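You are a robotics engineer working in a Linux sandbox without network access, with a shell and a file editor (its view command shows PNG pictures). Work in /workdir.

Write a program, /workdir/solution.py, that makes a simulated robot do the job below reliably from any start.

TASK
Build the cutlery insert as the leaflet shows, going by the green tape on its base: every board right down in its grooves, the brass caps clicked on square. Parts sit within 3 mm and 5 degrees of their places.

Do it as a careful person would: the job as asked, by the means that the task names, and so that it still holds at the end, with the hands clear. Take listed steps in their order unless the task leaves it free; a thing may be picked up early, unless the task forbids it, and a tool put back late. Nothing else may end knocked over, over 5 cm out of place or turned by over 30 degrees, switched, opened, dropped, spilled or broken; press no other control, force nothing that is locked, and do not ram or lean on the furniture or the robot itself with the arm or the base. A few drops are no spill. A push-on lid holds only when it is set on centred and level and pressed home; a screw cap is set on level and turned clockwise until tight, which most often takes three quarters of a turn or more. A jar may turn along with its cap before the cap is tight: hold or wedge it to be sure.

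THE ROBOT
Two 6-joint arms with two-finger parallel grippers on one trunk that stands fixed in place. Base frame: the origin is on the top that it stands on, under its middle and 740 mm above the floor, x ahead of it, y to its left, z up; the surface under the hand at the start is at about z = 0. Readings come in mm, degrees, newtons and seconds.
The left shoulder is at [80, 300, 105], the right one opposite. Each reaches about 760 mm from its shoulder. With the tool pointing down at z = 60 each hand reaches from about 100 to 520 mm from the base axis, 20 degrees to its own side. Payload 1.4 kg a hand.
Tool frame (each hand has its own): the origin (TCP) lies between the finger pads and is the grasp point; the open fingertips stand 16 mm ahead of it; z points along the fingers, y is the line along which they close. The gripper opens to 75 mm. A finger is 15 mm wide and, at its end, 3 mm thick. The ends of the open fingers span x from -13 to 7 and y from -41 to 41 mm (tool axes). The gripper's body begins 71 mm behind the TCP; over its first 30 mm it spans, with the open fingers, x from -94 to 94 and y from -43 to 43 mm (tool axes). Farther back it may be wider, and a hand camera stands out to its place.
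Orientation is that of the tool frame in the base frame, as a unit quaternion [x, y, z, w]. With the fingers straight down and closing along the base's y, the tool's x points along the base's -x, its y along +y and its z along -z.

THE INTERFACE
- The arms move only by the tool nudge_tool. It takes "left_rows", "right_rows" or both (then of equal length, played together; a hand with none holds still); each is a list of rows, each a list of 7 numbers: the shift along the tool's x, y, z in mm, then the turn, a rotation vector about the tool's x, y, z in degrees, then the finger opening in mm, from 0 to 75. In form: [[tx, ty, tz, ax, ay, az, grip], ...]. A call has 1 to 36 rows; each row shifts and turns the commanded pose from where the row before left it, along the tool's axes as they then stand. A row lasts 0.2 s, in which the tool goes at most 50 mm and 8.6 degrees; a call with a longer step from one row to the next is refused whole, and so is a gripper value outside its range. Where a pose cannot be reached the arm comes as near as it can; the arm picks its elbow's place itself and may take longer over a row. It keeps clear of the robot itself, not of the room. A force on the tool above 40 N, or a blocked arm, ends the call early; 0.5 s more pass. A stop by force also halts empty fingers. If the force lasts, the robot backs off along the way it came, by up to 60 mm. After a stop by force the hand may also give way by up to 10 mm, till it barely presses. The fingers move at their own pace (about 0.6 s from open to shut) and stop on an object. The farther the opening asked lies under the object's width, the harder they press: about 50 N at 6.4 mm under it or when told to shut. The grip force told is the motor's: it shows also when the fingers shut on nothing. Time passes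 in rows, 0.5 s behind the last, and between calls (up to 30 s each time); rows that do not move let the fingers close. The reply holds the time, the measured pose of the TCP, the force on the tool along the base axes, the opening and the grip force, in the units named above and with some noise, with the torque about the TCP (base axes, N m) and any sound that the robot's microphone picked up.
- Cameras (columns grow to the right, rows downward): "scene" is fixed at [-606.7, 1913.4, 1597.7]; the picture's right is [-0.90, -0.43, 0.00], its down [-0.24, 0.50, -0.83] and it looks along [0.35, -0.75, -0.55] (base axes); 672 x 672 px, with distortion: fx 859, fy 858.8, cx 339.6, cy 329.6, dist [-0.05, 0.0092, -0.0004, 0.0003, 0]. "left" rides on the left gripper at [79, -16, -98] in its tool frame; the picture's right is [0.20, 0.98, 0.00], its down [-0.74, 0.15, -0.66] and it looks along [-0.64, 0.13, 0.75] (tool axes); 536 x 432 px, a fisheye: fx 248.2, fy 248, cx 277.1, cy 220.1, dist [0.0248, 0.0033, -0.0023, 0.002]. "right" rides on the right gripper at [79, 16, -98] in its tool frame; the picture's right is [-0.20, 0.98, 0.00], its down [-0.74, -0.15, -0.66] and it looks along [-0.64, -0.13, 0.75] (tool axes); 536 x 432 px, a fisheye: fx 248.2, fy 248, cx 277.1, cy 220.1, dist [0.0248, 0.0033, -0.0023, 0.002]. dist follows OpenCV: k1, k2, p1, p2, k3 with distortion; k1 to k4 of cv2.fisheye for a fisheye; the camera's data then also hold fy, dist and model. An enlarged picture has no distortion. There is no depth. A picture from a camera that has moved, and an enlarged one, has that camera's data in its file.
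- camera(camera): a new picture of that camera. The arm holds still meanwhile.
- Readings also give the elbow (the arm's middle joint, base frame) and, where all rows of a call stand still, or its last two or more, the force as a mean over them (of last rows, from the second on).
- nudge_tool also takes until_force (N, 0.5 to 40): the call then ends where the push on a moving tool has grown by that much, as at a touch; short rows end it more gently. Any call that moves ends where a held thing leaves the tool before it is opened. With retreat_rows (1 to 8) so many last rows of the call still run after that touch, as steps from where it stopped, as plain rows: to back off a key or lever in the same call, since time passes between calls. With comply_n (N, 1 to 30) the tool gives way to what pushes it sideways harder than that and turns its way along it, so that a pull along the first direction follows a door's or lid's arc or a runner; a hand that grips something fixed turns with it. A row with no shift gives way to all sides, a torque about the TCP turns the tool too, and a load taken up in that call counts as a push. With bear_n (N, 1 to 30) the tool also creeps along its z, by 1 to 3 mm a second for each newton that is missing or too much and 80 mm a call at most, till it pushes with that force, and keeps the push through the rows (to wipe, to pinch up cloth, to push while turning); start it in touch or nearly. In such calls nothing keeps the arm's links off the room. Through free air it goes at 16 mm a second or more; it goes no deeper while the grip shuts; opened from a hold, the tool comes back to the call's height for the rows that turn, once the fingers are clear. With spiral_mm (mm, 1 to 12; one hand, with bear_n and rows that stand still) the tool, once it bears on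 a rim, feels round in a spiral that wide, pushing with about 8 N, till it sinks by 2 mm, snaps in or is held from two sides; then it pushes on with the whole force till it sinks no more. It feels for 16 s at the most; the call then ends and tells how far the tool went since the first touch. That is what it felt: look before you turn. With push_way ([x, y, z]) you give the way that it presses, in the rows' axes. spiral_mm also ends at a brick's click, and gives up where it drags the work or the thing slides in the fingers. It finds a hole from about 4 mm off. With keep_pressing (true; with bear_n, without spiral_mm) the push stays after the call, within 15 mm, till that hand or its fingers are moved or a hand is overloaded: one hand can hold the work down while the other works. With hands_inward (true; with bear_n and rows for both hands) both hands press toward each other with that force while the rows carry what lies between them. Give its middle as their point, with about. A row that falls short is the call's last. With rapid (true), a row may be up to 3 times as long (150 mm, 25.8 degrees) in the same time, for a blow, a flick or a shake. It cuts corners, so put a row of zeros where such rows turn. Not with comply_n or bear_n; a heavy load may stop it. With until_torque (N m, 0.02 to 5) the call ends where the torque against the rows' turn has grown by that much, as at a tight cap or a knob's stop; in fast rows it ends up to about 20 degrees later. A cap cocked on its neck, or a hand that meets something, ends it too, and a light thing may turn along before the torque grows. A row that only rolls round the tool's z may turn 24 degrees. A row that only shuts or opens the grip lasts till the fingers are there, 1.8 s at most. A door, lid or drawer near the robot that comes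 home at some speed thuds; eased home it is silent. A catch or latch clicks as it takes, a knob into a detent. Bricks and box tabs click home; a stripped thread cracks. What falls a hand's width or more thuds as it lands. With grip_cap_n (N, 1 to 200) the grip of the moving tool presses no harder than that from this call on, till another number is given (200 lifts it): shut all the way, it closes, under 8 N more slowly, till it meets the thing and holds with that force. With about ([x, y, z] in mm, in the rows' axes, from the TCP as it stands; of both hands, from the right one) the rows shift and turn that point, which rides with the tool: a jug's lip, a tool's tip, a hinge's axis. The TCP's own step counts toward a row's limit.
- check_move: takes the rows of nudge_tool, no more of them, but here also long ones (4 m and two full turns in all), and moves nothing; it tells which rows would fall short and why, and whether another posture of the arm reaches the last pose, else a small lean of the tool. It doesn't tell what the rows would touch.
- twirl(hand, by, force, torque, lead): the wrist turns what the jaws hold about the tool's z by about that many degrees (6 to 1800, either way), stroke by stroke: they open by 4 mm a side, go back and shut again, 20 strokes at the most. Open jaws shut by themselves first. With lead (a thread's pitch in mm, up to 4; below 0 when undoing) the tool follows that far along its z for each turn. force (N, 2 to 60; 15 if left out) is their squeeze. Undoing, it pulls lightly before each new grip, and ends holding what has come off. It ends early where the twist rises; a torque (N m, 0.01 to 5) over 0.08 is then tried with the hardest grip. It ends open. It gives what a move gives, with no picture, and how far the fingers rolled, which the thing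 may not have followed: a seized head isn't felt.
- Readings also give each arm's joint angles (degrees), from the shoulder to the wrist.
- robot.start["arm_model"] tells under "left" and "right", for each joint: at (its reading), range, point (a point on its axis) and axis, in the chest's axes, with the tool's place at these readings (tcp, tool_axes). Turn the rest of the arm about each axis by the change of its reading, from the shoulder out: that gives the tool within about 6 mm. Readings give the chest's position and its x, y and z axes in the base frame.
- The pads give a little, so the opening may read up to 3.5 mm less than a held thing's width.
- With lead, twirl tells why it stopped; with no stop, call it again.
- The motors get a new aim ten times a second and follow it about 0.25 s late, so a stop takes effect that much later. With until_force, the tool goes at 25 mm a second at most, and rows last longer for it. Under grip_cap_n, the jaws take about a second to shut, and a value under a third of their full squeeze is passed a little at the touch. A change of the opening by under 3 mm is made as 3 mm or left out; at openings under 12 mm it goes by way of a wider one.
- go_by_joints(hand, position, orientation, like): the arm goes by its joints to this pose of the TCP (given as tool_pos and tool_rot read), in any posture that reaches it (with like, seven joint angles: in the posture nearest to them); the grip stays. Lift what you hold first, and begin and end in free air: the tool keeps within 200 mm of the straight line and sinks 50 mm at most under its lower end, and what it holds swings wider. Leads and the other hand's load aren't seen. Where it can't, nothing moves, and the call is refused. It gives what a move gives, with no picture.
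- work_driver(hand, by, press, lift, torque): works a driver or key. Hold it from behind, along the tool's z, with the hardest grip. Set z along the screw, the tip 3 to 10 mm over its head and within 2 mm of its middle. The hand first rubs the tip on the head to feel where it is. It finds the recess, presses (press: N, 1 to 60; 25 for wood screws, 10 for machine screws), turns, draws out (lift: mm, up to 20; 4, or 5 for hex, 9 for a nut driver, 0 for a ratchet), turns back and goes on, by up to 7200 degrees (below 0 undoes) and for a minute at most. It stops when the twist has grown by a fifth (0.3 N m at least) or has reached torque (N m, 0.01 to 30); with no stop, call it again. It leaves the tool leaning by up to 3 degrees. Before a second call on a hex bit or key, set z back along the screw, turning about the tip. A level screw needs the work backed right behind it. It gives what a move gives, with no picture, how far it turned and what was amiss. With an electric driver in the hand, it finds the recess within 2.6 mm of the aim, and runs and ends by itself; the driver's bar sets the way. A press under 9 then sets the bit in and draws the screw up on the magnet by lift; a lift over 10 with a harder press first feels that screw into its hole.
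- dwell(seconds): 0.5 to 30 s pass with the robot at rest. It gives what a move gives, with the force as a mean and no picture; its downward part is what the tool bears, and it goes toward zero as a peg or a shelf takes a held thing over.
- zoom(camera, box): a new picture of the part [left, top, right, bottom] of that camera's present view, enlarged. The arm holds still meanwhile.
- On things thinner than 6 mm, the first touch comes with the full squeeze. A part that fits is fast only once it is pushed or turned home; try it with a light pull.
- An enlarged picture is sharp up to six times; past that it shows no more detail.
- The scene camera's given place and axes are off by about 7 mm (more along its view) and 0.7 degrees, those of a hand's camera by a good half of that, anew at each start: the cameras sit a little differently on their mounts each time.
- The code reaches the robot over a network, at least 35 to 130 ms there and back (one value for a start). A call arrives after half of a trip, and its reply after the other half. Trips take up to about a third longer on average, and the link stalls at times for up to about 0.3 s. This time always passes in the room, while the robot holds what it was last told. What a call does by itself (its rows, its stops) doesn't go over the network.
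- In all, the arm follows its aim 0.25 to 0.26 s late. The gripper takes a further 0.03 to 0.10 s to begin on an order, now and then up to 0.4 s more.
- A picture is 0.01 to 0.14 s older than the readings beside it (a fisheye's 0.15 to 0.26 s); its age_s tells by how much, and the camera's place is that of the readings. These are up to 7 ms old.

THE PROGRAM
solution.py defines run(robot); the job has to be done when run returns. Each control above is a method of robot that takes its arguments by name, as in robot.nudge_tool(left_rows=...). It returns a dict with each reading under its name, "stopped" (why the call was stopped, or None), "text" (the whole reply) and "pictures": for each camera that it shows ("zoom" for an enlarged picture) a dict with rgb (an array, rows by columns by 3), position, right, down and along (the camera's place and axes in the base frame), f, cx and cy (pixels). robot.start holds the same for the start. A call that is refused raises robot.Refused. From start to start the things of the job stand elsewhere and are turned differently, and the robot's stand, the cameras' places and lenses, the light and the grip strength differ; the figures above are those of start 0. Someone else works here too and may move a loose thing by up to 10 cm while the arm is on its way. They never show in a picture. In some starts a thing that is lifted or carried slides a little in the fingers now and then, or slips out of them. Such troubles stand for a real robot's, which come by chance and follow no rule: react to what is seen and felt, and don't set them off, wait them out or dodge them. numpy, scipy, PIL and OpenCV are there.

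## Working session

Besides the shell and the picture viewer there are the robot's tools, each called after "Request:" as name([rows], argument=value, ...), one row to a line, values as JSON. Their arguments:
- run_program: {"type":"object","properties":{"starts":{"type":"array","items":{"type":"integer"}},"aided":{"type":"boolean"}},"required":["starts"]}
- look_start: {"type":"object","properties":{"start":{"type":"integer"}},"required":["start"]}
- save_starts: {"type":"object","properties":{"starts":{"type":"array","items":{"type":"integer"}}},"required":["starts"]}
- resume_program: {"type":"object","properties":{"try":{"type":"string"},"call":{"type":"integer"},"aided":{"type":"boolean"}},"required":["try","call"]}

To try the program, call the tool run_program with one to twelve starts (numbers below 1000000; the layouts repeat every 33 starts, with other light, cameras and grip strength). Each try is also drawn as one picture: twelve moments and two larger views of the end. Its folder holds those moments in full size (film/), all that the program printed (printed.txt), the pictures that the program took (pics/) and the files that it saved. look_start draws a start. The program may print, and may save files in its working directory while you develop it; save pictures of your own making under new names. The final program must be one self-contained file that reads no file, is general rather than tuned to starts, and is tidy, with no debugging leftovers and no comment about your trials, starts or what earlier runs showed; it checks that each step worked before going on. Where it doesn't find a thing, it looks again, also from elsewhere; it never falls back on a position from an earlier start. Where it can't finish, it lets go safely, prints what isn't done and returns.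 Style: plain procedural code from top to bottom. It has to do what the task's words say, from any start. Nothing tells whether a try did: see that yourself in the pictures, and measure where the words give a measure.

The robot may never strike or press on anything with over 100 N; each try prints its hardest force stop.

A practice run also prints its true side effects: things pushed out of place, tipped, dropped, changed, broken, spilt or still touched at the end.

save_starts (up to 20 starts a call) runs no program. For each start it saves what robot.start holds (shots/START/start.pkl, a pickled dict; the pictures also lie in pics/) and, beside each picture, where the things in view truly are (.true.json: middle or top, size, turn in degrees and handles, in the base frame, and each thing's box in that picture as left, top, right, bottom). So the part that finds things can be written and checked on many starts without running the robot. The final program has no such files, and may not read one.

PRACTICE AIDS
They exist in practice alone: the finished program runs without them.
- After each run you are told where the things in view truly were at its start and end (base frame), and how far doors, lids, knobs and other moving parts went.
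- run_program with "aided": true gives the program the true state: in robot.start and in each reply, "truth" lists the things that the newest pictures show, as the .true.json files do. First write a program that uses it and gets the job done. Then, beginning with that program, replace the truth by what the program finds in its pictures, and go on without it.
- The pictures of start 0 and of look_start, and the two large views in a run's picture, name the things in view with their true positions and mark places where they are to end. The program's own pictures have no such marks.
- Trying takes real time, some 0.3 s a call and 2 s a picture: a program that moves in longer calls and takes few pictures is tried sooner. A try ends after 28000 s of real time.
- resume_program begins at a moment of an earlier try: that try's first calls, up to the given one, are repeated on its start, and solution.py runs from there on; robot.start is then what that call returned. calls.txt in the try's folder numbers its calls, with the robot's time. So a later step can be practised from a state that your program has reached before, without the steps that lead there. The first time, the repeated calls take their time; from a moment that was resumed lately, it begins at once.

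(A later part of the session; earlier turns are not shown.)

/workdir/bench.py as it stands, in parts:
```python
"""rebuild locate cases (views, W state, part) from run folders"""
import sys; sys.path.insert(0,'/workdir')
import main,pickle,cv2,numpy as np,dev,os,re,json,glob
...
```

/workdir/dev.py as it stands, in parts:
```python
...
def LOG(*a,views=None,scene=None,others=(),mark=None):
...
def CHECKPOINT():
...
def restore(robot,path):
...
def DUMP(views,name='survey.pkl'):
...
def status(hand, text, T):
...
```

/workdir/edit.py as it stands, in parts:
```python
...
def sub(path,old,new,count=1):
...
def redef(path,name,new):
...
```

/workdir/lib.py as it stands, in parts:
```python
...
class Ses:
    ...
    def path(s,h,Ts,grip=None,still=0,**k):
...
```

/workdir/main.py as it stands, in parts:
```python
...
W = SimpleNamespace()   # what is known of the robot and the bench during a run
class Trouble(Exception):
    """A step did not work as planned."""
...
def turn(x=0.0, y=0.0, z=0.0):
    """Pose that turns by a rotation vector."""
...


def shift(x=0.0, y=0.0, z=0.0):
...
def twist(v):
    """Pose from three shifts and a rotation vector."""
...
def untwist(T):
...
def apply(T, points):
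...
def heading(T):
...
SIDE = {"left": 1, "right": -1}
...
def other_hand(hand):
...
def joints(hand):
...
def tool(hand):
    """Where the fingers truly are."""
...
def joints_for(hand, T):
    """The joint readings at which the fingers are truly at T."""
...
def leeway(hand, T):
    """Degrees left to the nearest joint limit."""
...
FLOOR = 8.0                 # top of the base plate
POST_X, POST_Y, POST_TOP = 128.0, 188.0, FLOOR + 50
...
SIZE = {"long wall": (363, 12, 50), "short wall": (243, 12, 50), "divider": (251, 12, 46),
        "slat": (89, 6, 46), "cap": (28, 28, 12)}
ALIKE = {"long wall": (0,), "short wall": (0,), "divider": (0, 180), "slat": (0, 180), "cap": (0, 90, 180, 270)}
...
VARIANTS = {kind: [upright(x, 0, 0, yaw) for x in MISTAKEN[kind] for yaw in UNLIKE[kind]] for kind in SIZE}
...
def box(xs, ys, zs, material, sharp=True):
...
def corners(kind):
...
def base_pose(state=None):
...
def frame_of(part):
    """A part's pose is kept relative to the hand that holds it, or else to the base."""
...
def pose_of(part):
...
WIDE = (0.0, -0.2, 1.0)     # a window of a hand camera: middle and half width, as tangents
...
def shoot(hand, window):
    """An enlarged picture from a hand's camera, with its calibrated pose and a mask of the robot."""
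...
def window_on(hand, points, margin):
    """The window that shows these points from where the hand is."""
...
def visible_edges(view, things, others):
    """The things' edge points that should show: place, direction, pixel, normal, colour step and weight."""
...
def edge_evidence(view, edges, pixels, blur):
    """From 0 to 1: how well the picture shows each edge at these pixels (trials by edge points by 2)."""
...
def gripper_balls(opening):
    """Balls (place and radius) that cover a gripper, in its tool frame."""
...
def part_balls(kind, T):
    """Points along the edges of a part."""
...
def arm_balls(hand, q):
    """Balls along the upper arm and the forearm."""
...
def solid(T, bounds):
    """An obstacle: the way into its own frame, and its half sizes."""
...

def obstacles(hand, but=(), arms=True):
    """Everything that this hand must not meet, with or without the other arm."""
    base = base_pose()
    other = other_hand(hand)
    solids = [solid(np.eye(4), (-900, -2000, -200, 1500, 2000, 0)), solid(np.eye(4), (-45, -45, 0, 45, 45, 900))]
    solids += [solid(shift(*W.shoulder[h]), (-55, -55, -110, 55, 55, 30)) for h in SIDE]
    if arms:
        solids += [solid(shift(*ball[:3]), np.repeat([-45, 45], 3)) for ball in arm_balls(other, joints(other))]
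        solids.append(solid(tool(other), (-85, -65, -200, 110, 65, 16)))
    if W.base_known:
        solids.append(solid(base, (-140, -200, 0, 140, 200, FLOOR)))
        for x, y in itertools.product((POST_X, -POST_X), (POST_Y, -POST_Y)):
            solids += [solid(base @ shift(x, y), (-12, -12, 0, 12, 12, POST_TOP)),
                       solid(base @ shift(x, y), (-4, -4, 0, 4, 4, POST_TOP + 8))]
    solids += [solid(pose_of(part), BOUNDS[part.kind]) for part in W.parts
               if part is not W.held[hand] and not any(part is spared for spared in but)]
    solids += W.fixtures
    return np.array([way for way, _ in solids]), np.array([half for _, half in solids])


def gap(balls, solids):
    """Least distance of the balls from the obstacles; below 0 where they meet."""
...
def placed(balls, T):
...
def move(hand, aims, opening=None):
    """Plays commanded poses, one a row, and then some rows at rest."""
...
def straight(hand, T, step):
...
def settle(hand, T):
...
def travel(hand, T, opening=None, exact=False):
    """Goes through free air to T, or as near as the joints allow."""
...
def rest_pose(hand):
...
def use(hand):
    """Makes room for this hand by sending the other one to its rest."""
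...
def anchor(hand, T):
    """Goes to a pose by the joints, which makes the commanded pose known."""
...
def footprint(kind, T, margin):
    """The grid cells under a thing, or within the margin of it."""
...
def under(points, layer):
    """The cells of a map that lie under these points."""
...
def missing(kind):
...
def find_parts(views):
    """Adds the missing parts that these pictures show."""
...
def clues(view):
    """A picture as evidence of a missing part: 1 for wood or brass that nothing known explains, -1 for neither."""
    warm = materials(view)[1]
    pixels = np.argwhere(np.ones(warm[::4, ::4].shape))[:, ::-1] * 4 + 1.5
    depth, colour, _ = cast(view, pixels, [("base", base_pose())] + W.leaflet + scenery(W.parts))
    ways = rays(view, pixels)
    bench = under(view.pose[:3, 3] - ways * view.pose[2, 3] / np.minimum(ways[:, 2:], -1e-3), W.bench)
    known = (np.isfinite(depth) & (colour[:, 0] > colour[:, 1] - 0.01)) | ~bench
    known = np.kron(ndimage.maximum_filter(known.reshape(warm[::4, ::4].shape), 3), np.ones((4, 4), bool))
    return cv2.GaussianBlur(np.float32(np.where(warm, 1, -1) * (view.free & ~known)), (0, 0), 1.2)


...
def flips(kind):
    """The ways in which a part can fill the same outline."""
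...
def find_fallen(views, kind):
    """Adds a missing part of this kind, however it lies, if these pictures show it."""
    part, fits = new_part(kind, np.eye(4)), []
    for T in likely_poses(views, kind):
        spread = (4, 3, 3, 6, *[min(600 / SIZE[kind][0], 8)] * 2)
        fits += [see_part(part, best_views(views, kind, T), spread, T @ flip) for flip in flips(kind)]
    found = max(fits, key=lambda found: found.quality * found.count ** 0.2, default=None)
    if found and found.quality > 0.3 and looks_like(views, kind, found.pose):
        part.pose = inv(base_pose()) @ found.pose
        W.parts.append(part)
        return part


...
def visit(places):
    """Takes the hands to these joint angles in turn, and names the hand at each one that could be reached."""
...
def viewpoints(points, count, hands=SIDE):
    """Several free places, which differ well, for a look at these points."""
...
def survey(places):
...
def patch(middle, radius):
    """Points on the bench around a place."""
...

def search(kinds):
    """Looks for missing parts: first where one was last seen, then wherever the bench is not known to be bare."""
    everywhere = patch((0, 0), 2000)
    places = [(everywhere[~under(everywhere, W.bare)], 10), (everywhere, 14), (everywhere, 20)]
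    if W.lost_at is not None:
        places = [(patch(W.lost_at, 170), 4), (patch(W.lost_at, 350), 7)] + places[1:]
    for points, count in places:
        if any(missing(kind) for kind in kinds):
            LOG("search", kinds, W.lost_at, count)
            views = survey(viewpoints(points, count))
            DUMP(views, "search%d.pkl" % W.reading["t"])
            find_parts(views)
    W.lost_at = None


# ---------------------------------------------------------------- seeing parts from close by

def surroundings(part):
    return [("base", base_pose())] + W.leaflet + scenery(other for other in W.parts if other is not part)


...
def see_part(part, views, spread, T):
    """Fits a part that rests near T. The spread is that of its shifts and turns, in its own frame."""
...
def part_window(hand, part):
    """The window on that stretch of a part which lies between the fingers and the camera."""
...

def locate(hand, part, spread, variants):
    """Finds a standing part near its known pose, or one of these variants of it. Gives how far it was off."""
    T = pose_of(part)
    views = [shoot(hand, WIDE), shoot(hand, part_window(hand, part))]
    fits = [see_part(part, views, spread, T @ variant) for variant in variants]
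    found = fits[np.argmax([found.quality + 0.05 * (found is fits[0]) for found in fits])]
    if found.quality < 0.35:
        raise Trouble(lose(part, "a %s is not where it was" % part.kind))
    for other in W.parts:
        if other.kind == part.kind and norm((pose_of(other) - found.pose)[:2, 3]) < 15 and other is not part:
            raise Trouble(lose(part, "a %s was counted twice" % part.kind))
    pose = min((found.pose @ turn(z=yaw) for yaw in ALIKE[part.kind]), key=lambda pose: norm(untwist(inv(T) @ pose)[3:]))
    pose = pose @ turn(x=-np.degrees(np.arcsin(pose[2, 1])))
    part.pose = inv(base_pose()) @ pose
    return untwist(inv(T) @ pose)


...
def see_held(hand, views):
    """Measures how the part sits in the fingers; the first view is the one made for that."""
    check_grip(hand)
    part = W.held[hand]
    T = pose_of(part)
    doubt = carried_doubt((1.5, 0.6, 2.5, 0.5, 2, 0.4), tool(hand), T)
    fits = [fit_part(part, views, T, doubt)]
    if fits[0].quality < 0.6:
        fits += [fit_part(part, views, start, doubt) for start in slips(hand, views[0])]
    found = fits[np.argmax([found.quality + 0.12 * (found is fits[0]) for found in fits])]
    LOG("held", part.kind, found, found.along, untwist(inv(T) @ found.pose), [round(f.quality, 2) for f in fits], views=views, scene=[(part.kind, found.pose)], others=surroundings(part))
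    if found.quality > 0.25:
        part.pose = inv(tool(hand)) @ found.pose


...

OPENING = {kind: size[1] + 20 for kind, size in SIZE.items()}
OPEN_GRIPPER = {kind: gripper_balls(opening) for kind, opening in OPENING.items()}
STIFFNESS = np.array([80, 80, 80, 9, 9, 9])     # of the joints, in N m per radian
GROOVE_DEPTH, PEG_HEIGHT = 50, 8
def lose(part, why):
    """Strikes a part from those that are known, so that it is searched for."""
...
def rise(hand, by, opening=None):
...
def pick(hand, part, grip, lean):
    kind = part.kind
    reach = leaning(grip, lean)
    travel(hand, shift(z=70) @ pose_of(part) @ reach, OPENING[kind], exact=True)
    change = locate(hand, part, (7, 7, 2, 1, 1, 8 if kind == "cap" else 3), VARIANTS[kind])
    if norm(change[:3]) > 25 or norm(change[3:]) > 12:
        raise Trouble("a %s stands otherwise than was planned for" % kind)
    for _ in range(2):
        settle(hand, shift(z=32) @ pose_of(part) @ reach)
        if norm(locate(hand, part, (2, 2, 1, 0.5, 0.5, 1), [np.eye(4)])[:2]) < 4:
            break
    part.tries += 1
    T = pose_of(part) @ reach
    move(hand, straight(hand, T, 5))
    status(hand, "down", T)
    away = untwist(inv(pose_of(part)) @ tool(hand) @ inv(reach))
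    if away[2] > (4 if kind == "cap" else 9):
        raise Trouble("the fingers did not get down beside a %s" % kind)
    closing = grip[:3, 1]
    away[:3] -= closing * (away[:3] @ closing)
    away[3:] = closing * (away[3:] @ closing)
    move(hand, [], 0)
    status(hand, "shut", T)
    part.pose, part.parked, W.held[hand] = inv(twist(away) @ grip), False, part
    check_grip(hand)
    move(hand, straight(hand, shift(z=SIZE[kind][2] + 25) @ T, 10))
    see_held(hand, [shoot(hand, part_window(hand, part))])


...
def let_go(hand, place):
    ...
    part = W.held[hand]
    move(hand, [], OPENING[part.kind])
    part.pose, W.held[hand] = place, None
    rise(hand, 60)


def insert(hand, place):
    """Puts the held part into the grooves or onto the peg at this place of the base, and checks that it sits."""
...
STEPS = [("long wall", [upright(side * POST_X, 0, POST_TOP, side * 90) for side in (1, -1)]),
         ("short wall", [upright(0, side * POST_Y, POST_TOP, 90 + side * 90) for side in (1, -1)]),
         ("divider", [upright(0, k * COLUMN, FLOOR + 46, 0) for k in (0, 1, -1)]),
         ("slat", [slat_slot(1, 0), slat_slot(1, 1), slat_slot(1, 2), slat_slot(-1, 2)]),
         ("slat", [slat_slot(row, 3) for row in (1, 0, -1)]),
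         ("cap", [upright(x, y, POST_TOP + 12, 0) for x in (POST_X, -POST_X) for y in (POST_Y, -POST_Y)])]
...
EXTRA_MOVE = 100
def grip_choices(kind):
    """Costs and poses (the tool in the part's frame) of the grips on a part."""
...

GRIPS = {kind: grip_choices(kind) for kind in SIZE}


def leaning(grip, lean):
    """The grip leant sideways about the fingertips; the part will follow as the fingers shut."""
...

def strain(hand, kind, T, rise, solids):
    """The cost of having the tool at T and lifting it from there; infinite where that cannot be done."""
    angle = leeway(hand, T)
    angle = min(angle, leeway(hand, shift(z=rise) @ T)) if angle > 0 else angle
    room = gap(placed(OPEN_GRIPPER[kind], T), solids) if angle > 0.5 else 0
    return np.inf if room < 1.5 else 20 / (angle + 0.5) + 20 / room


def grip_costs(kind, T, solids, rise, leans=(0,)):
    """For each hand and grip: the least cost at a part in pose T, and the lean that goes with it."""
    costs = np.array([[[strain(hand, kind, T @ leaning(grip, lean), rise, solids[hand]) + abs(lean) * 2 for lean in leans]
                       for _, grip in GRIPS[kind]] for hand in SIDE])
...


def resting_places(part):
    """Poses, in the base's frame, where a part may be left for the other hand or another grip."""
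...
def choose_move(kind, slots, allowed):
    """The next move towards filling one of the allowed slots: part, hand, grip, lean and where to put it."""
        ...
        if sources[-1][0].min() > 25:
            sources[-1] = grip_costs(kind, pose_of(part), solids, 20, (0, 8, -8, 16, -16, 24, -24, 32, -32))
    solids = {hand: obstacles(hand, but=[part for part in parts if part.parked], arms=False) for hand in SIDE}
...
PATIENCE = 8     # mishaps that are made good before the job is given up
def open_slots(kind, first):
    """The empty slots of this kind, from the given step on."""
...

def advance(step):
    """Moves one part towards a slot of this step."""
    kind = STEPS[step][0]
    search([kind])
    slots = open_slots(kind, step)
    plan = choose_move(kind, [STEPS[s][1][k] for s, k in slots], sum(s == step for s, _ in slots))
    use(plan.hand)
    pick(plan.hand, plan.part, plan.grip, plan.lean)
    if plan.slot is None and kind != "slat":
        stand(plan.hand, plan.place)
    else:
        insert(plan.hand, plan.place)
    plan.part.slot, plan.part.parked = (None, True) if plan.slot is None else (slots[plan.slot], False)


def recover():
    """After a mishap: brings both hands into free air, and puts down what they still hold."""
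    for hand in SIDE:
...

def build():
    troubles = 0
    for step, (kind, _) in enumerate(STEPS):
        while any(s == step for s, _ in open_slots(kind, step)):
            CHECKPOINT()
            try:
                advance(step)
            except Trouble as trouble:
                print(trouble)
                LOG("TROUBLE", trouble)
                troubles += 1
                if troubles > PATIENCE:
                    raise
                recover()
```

```bash
cd /workdir; cat > /tmp/e.py <<'E'
import sys; sys.path.insert(0,'/workdir')
from edit import *
sub('56_fallen.py','''    bench = under(view.pose[:3, 3] - ways * view.pose[2, 3] / np.minimum(ways[:, 2:], -1e-3), W.bench)
    known = (np.isfinite(depth) & (colour[:, 0] > colour[:, 1] - 0.01)) | ~bench
''','''    cleats = footprint("base", base_pose(), 28) & ~footprint("base", base_pose(), 0)
    bench = under(view.pose[:3, 3] - ways * view.pose[2, 3] / np.minimum(ways[:, 2:], -1e-3), W.bench & ~cleats)
    known = np.where(np.isfinite(depth), colour[:, 0] > colour[:, 1] - 0.01, ~bench)
''')
sub('56_fallen.py','''        part.pose = inv(base_pose()) @ found.pose
        W.parts.append(part)
        return part
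''','''        part.pose = at_rest(kind, inv(base_pose()) @ found.pose)
        W.parts.append(part)
        return part


def at_rest(kind, T):
    """A measured pose, in the base's frame, laid flat on the bench or the felt where it nearly is so."""
    middle, axis = apply(T, (0, 0, -SIZE[kind][2] / 2)), np.argmax(np.abs(T[2, :3]))
    floor = FLOOR * (np.abs(middle[:2]) < (POST_X, POST_Y)).all()
    heights = np.sort(apply(T, corners(kind))[:, 2])[:4] - floor
    if np.abs(heights).max() > 6 or (axis == 2 and kind != "cap"):
        return T
    level = turn(*np.degrees(np.cross(T[:3, axis], (0, 0, np.sign(T[2, axis])))))
    return shift(*middle[:2], floor + SIZE[kind][axis] / 2) @ level @ shift(*-middle) @ T


def telltale(part, views, T):
    """From -1 to 1: how well those edges show that tell a part's top from its foot."""
    score, total = 0, 3
    for view in views:
        edges = visible_edges(view, [(part.kind, T)], surroundings(part))
        x, y, z = np.abs(apply(inv(T @ shift(z=-SIZE[part.kind][2] / 2)), edges.points)).T
        near = np.maximum(x, y) < 9 if part.kind == "cap" else (x > SIZE[part.kind][0] / 2 - 7) & (z > SIZE[part.kind][2] / 2 - 7)
        if near.any():
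            score += (edges.weights * near) @ (2 * edge_evidence(view, edges, edges.pixels[None], 1.5)[0] - 1)
            total += edges.weights @ near
    return score / total


def inspect(part):
    """Looks at both halves of a fallen part from several places, to tell which way round it lies."""
    kind, T = part.kind, pose_of(part)
    scores = np.zeros(len(flips(kind)))
    for hand in visit(viewpoints(part_balls(kind, T)[:, :3], 3)):
        views = [shoot(hand, window_on(hand, apply(T, np.where(corners(kind) * (side, 0, 0) > 0, 0, corners(kind))), 14))
                 for side in (1, -1)]
        DUMP(views, "inspect%d.pkl" % W.reading["t"])
        fits = [see_part(part, views, (2, 2, 2, 2, 1, 1), T @ flip) for flip in flips(kind)]
        scores += [found.quality * (1 + 0.5 * telltale(part, views, found.pose)) for found in fits]
        LOG("inspect", scores, [round(f.quality, 2) for f in fits], [round(telltale(part, views, f.pose), 2) for f in fits])
    part.pose = part.pose @ flips(kind)[scores.argmax()]
''')
redef('58_look.py','search','''
def search(kinds):
    """Looks for missing parts: first where one was last seen, then wherever the bench is not known to be bare."""
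    everywhere = patch((0, 0), 2000)
    places = [(everywhere[~under(everywhere, W.bare)], 8), (everywhere, 14), (everywhere, 20)]
    if W.lost_at is not None:
        places = [(patch(W.lost_at, 170), 5), (patch(W.lost_at, 350), 8)] + places[1:]
    for points, count in places:
        if any(missing(kind) for kind in kinds):
            LOG("search", kinds, W.lost_at, count)
            views = survey(viewpoints(points, count))
            DUMP(views, "search%d.pkl" % W.reading["t"])
            if W.lost_at is None:
                find_parts(views)
            for kind in kinds:
                while missing(kind) and (part := find_fallen(views, kind)):
                    inspect(part)
                    LOG("fallen", kind, apply(pose_of(part), (0, 0, -SIZE[kind][2] / 2)), pose_of(part)[2, :3], heading(pose_of(part)))
    W.lost_at = None
''')
# ---- space
sub('35_space.py','''def obstacles(''','''def gripper_solids(T, opening):
    """Obstacles that cover a gripper at T."""
    bounds = [(-82, -64, -100, 5, 64, -57), (-85, -42, -215, 0, 42, -100), (0, -40, -140, 110, 40, -85)]
    for (low, high), side in itertools.product(itertools.pairwise((-58, -34, -16, -4, 4, 10, 16)), (1, -1)):
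        up = 16 - low
        bounds.append(box((-6 - 0.93 * up, 5), side * (opening / 2 + np.array([0, min(3 + 0.33 * up, 25)])), (low, high), 0)[:6])
    return [solid(T, each) for each in bounds]


def arm_solids(hand, q):
    return [solid(shift(*ball[:3]), np.repeat([-45, 45], 3)) for ball in arm_balls(hand, q)]


def stacked(solids):
    return np.array([way for way, _ in solids]), np.array([half for _, half in solids])


def obstacles(''')
sub('35_space.py','''        solids += [solid(shift(*ball[:3]), np.repeat([-45, 45], 3)) for ball in arm_balls(other, joints(other))]
        solids.append(solid(tool(other), (-85, -65, -200, 110, 65, 16)))
''','''        solids += arm_solids(other, joints(other)) + gripper_solids(tool(other), W.reading[other + "_opening"])
''')
sub('35_space.py','''    solids += W.fixtures
    return np.array([way for way, _ in solids]), np.array([half for _, half in solids])''','''    return stacked(solids + W.fixtures)''')
# ---- handling
redef('60_handle.py','locate','''
def locate(hand, part, spread, variants):
    """Finds a part near its known pose, or one of these variants of it. Gives how far it was off, or None."""
    T = pose_of(part)
    views = [shoot(hand, WIDE), shoot(hand, part_window(hand, part))]
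    DUMP(views, "lookat%d.pkl" % W.reading["t"])
    fits = [see_part(part, views, spread, T @ variant) for variant in variants]
    found = fits[np.argmax([found.quality + 0.1 * (found is fits[0]) for found in fits])]
    twins = [other for other in W.parts if other.kind == part.kind and other is not part
             and norm((pose_of(other) - found.pose)[:3, 3]) < 15]
    if found.quality < 0.28 or twins:
        return None
    pose = min((found.pose @ turn(z=yaw) for yaw in ALIKE[part.kind]), key=lambda pose: norm(untwist(inv(T) @ pose)[3:]))
    part.pose = inv(frame_of(part)) @ pose
    return untwist(inv(T) @ pose)
''')
sub('60_handle.py','''OPENING = {kind: size[1] + 20 for kind, size in SIZE.items()}
OPEN_GRIPPER = {kind: gripper_balls(opening) for kind, opening in OPENING.items()}
''','''PLAY = 20       # by which the fingers open beyond a part's width
OPEN_GRIPPER = {width: gripper_balls(width + PLAY) for size in SIZE.values() for width in size[1:]}
''')
redef('60_handle.py','check_grip','''
def width_of(kind, grip):
    """The width of a part between the fingers of this grip, which is the tool's pose in the part's frame."""
    return SIZE[kind][np.argmax(np.abs(grip[:3, 1]))]


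def way_out(grip):
    """The axis of a part along which this grip comes and goes."""
    axis = np.argmax(np.abs(grip[:3, 2]) + (0, 0, 0.1))
    return -np.sign(grip[axis, 2]) * np.eye(3)[axis]


def grips_width(hand, kind, grip):
    return abs(W.reading[hand + "_opening"] - width_of(kind, grip) + 0.7) < 3.2


def check_grip(hand):
    part = W.held[hand]
    if not grips_width(hand, part.kind, inv(part.pose)):
        raise Trouble(lose(part, "a %s is not in the fingers" % part.kind))
''')
redef('60_handle.py','pick','''
def take_hold(hand, part, grip, lean=0):
    """Shuts the fingers on a part that rests somewhere or that the other hand holds."""
    kind, out, reach = part.kind, way_out(grip), leaning(grip, lean)
    opening, offered = width_of(kind, grip) + PLAY, W.held[other_hand(hand)] is part
    standing = pose_of(part)[2, 2] > 0.97 and not offered
    travel(hand, pose_of(part) @ shift(*70 * out) @ reach, opening, exact=True)
    if standing:
        change = locate(hand, part, (7, 7, 2, 1, 1, 8 if kind == "cap" else 3), VARIANTS[kind])
    else:
        change = locate(hand, part, (4, 4, 4, 3, 2, 2), [np.eye(4)])
    if change is None and not offered:
        raise Trouble(lose(part, "a %s is not where it was" % kind))
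    if standing and (norm(change[:3]) > 25 or norm(change[3:]) > 12):
        raise Trouble("a %s stands otherwise than was planned for" % kind)
    part.tries += 1
    for _ in range(2):
        settle(hand, pose_of(part) @ shift(*32 * out) @ reach)
        change = locate(hand, part, (2, 2, 1.5, 0.5, 0.5, 1), [np.eye(4)])
        if change is None and not offered:
            raise Trouble("a %s is no longer to be seen below the fingers" % kind)
        if change is None or norm(change[:3]) < 4:
            break
    thin = np.abs(out) @ SIZE[kind] < 20
    T = pose_of(part) @ shift(*-3.5 * out * (thin and out[2] == 0)) @ reach
    move(hand, straight(hand, T, 5))
    status(hand, "down", T)
    away = untwist(inv(pose_of(part)) @ tool(hand) @ inv(reach))
    if away[:3] @ out > (4 if thin else 9):
        raise Trouble("the fingers did not get down beside a %s" % kind)
    move(hand, [], 0)
    status(hand, "shut", T)
    if not grips_width(hand, kind, grip):
        move(hand, [], opening)
        raise Trouble("the fingers did not shut on a %s" % kind)
    closing = grip[:3, 1]
    away[:3] -= closing * (away[:3] @ closing)
    away[3:] = closing * (away[3:] @ closing)
    part.pose, part.parked = inv(twist(away) @ grip), False
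    W.held = {hand: part, other_hand(hand): None}


def pick(hand, part, grip, lean):
    use(hand)
    take_hold(hand, part, grip, lean)
    rise(hand, max(SIZE[part.kind][2], 30) + 25)
    see_held(hand, [shoot(hand, part_window(hand, part))])
''')
sub('60_handle.py','OPENING[part.kind]','SIZE[part.kind][1] + PLAY')
# ---- planning
sub('70_plan.py','''GRIPS = {kind: grip_choices(kind) for kind in SIZE}
''','''def side_grip_choices(kind):
    """Grips from any side but the top, which leave room for the other hand's fingers at the top."""
    sides = [turn(x=angle) for angle in (90, -90, 180)] + [turn(y=angle) for angle in (90, -90) if kind == "cap"]
    places = {"cap": {0: 0}, "slat": {26: 0}}.get(kind, {14: 0, 50: 4, -8: 4})
    grips = []
    for side, yaw, along, pitch in itertools.product(sides, range(0, 360, 90 if kind == "cap" else 180), places, range(-10, 35, 4)):
        thickness = np.abs(side[:3, 2]) @ SIZE[kind]
        depth = min(thickness - 2 - abs(pitch) / 9, 7.5 if kind == "cap" else 22)
        grips.append((places[along] + abs(pitch) / 2, shift(z=-SIZE[kind][2] / 2) @ side @ turn(z=yaw)
                      @ shift(along, 0, thickness / 2 - depth) @ turn(y=180 - pitch) @ shift(z=-16)))
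    return grips


GRIPS = {kind: grip_choices(kind) for kind in SIZE}
SIDE_GRIPS = {kind: side_grip_choices(kind) for kind in SIZE}
LEANS = (0, 8, -8, 16, -16, 24, -24, 32, -32)
''')
sub('70_plan.py','(0, 8, -8, 16, -16, 24, -24, 32, -32))','LEANS)')
sub('70_plan.py','def strain(hand, kind, T, rise, solids):','def strain(hand, width, T, rise, solids):')
sub('70_plan.py','OPEN_GRIPPER[kind]','OPEN_GRIPPER[width]')
sub('70_plan.py','strain(hand, kind, T @ leaning','strain(hand, SIZE[kind][1], T @ leaning')
open('/workdir/src/80_mend.py','w').write('''

# ---------------------------------------------------------------- making good a fall

def choose_lift(part):
    """The hand, grip and lean with which to lift a toppled part, or None."""
    kind, T = part.kind, pose_of(part)
    ground = W.bare | footprint("base", base_pose(), 0)
    options = []
    for hand in SIDE:
        solids = obstacles(hand, but=[part], arms=False)
        for grips, leans, extra in ((GRIPS, LEANS, 0), (SIDE_GRIPS, (0,), EXTRA_MOVE)):
            for (cost, grip), lean in itertools.product(grips[kind], leans):
                width, reach = width_of(kind, grip), T @ leaning(grip, lean)
                low = placed(OPEN_GRIPPER[width], reach)
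                cost += extra + 2 * abs(lean) + 3 * np.sum(~under(low[low[:, 2] < 16], ground))
                cost += strain(hand, width, reach, 30, solids) + W.chance.uniform(0, 8) * part.tries
                options.append((cost + 40 * (1 + reach[2, 2]), hand, grip, lean))
    cost, *choice = min(options, key=lambda option: option[0])
    LOG("lift", cost, choice[0], untwist(T @ choice[1]), way_out(choice[1]), choice[2])
    return choice if np.isfinite(cost) else None


def choose_meeting(giver):
    """The pose at which to offer the held part, and the grip with which the other hand takes it."""
    part, taker = W.held[giver], other_hand(giver)
    kind, hold = part.kind, inv(part.pose)
    widths = {giver: width_of(kind, hold), taker: SIZE[kind][1]}
    fingers = stacked(gripper_solids(hold, widths[giver]) + gripper_solids(hold, widths[giver] + PLAY))
    rooms = [gap(placed(OPEN_GRIPPER[widths[taker]], grip), fingers) for _, grip in GRIPS[kind]]
    grips = sorted(((cost + 40 / room, grip) for (cost, grip), room in zip(GRIPS[kind], rooms) if room > 2), key=lambda each: each[0])

    def ease(hand, T, grip):
        return min(leeway(hand, T @ shift(*by * way_out(grip)) @ grip) for by in (0, 70))

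    options = []
    for turned in Rotation.random(5000, W.chance).as_rotvec(degrees=True):
        T = shift(*W.chance.uniform((250, -90, 170), (430, 90, 290))) @ turn(*turned)
        if leeway(giver, T @ hold) > 6 and ease(giver, T, hold) > 6:
            for cost, grip in grips[:6]:
                spare = min(ease(giver, T, hold), ease(taker, T, grip))
                if spare > 6:
                    options.append((cost + 100 / spare + 8 * ((T @ hold)[2, 2] + (T @ grip)[2, 2]), T, grip))
    solids = obstacles(giver, arms=False)
    for cost, T, grip in sorted(options, key=lambda option: option[0]):
        tools = {giver: T @ hold, taker: T @ grip}
        arms = {hand: joints_for(hand, tools[hand]) for hand in SIDE}
        balls = {hand: np.vstack([placed(OPEN_GRIPPER[widths[hand]], tools[hand]), arm_balls(hand, arms[hand])[2:]]) for hand in SIDE}
        balls = {hand: np.vstack([balls[hand], part_balls(kind, T)]) for hand in SIDE}
        if min(min(gap(balls[hand], solids) - 20, gap(balls[hand], stacked(arm_solids(other_hand(hand), arms[other_hand(hand)]))))
               for hand in SIDE) > 15:
            LOG("meeting", cost, len(options), untwist(T), untwist(grip @ shift(z=16)), arms[giver], arms[taker])
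            return T, grip
    raise Trouble("the hands cannot pass a %s between them" % kind)


def hand_over(giver):
    """Passes a part that is held by its side to the other hand, which takes it by its top."""
    part, taker = W.held[giver], other_hand(giver)
    hold = inv(part.pose)
    T, grip = choose_meeting(giver)
    use(giver)
    travel(giver, T @ hold, exact=True)
    see_held(giver, [shoot(giver, part_window(giver, part))])
    take_hold(taker, part, grip)
    move(giver, [], width_of(part.kind, hold) + PLAY)
    move(giver, straight(giver, tool(giver) @ inv(hold) @ shift(*70 * way_out(hold)) @ hold, 8))
    use(taker)
    see_held(taker, [shoot(taker, part_window(taker, part))])


def put_down(hand):
    """Leaves the held part upright at a resting place."""
    part = W.held[hand]
    if way_out(inv(part.pose))[2] < 1:
        hand_over(hand)
        hand = other_hand(hand)
    solids, here = obstacles(hand, arms=False), apply(inv(base_pose()), tool(hand)[:3, 3])
    options = [(strain(hand, SIZE[part.kind][1], base_pose() @ T @ inv(part.pose), 60, solids) + norm(T[:3, 3] - here) / 100, T)
               for T in resting_places(part)]
    cost, place = min(options, key=lambda option: option[0], default=(np.inf, None))
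    if not np.isfinite(cost):
        raise Trouble("there is nowhere to put a %s" % part.kind)
    LOG("put down", cost, place[:3, 3], heading(place))
    leave_at(hand, place)
''')
redef('90_run.py','advance','''
def advance(step):
    """Moves one part towards a slot of this step, or stands one up that has toppled."""
    kind = STEPS[step][0]
    search([kind])
    for part in W.parts:
        if pose_of(part)[2, 2] < 0.97 and (lift := choose_lift(part)):
            pick(lift[0], part, *lift[1:])
            return put_down(lift[0])
    slots = open_slots(kind, step)
    plan = choose_move(kind, [STEPS[s][1][k] for s, k in slots], sum(s == step for s, _ in slots))
    pick(plan.hand, plan.part, plan.grip, plan.lean)
    if plan.slot is None:
        return leave_at(plan.hand, plan.place)
    insert(plan.hand, plan.place)
    plan.part.slot = slots[plan.slot]
''')
open('/workdir/src/60_handle.py','a').write('''

def leave_at(hand, place):
    """Leaves the held part at a resting place; a slat, which cannot stand alone, rests in spare grooves."""
    part = W.held[hand]
    (insert if part.kind == "slat" else stand)(hand, place)
    part.parked = True
''')
redef('90_run.py','recover','''
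def back_off():
    """Brings both hands into free air, and notes what they no longer hold."""
    for hand in sorted(SIDE, key=lambda hand: W.held[hand] is not None):
        part = W.held[hand]
        if part and not grips_width(hand, part.kind, inv(part.pose)):
            lose(part, None)
        if not W.held[hand] and W.opening[hand] < 20:
            move(hand, [], min(W.reading[hand + "_opening"] + PLAY, 75))
        if not W.held[hand] and gap(placed(gripper_balls(W.opening[hand]), tool(hand)), obstacles(hand)) < 20:
            move(hand, straight(hand, tool(hand) @ shift(z=-35), 8))
        if tool(hand)[2, 3] < 125:
            rise(hand, 130 - tool(hand)[2, 3])
        anchor(hand, tool(hand))


def recover():
    back_off()
    for hand in SIDE:
        if W.held[hand]:
            put_down(hand)
''')
redef('90_run.py','build','''
def build():
    mishaps, shaken = 0, False
    for step, (kind, _) in enumerate(STEPS):
        while any(s == step for s, _ in open_slots(kind, step)):
            CHECKPOINT()
            try:
                (recover if shaken else lambda: advance(step))()
                shaken = False
            except Trouble as trouble:
                print(trouble)
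                LOG("TROUBLE", trouble)
                mishaps, shaken = mishaps + 1, True
                if mishaps > PATIENCE:
                    raise
''')
E
python /tmp/e.py; sh build.sh; python -c "import main"; ls runs/021_start2/ck; sed -i 's/OPENING\[kind\]/SIZE[kind][1]+20/' bench.py
cat > solution.py <<'E'
import sys; sys.path.insert(0,'/workdir')
import main,pickle
from main import *
import dev
from dev import LOG
main.PATIENCE=3
def run(robot):
    dev.restore(robot,'/workdir/runs/021_start2/ck/0538.pkl')
    build()
    for h in SIDE: travel(h,rest_pose(h))
E
cat > /tmp/f2.py <<'E'
import sys; sys.path.insert(0,'/workdir')
from bench import *
import time
os.chdir('/tmp/o');open('log.txt','w')
V,TR,Wd=pickle.load(open('/workdir/runs/021_start2/dump/search1040.pkl','rb'));vars(W).update(Wd)
p=find_fallen(V,'slat');t=time.time()
hand,grip,lean=choose_lift(p);print(time.time()-t)
p.pose=inv(grip);W.held[hand]=p
choose_meeting(hand);print(time.time()-t)
E
python /tmp/f2.py; tail -2 /tmp/o/log.txt
```

```text
0167.pkl
0211.pkl
0268.pkl
0322.pkl
0336.pkl
0368.pkl
0405.pkl
0441.pkl
0480.pkl
0524.pkl
0538.pkl
0597.pkl
0635.pkl
0.27872657775878906
3.6465353965759277
1041  lift 111.46 right [ 306.03 -513.42   18.21  150.14   97.26   -2.62] [-0. -1. -0.] 0
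1041  meeting 11.40 21 [368.97  54.45 229.92 -44.55  -8.69 -34.09] [  0.   0. -22.   0. 170.   0.] [  59.46   -6.59  113.96   19.94   98.51 -106.48] [22.18 12.21 78.42 59.07 45.35 -0.28]
```

```bash
cd /workdir && wc -l src/*.py && cat solution.py
```

```text
  152 src/10_head.py
  134 src/20_parts.py
  247 src/30_vision.py
   89 src/35_space.py
  163 src/40_motion.py
  129 src/50_calibrate.py
  235 src/55_find.py
  122 src/56_fallen.py
  101 src/58_look.py
  311 src/60_handle.py
  128 src/70_plan.py
   85 src/80_mend.py
   67 src/90_run.py
 1963 total
import sys; sys.path.insert(0,'/workdir')
import main,pickle
from main import *
import dev
from dev import LOG
main.PATIENCE=3
def run(robot):
    dev.restore(robot,'/workdir/runs/021_start2/ck/0538.pkl')
    build()
    for h in SIDE: travel(h,rest_pose(h))
```

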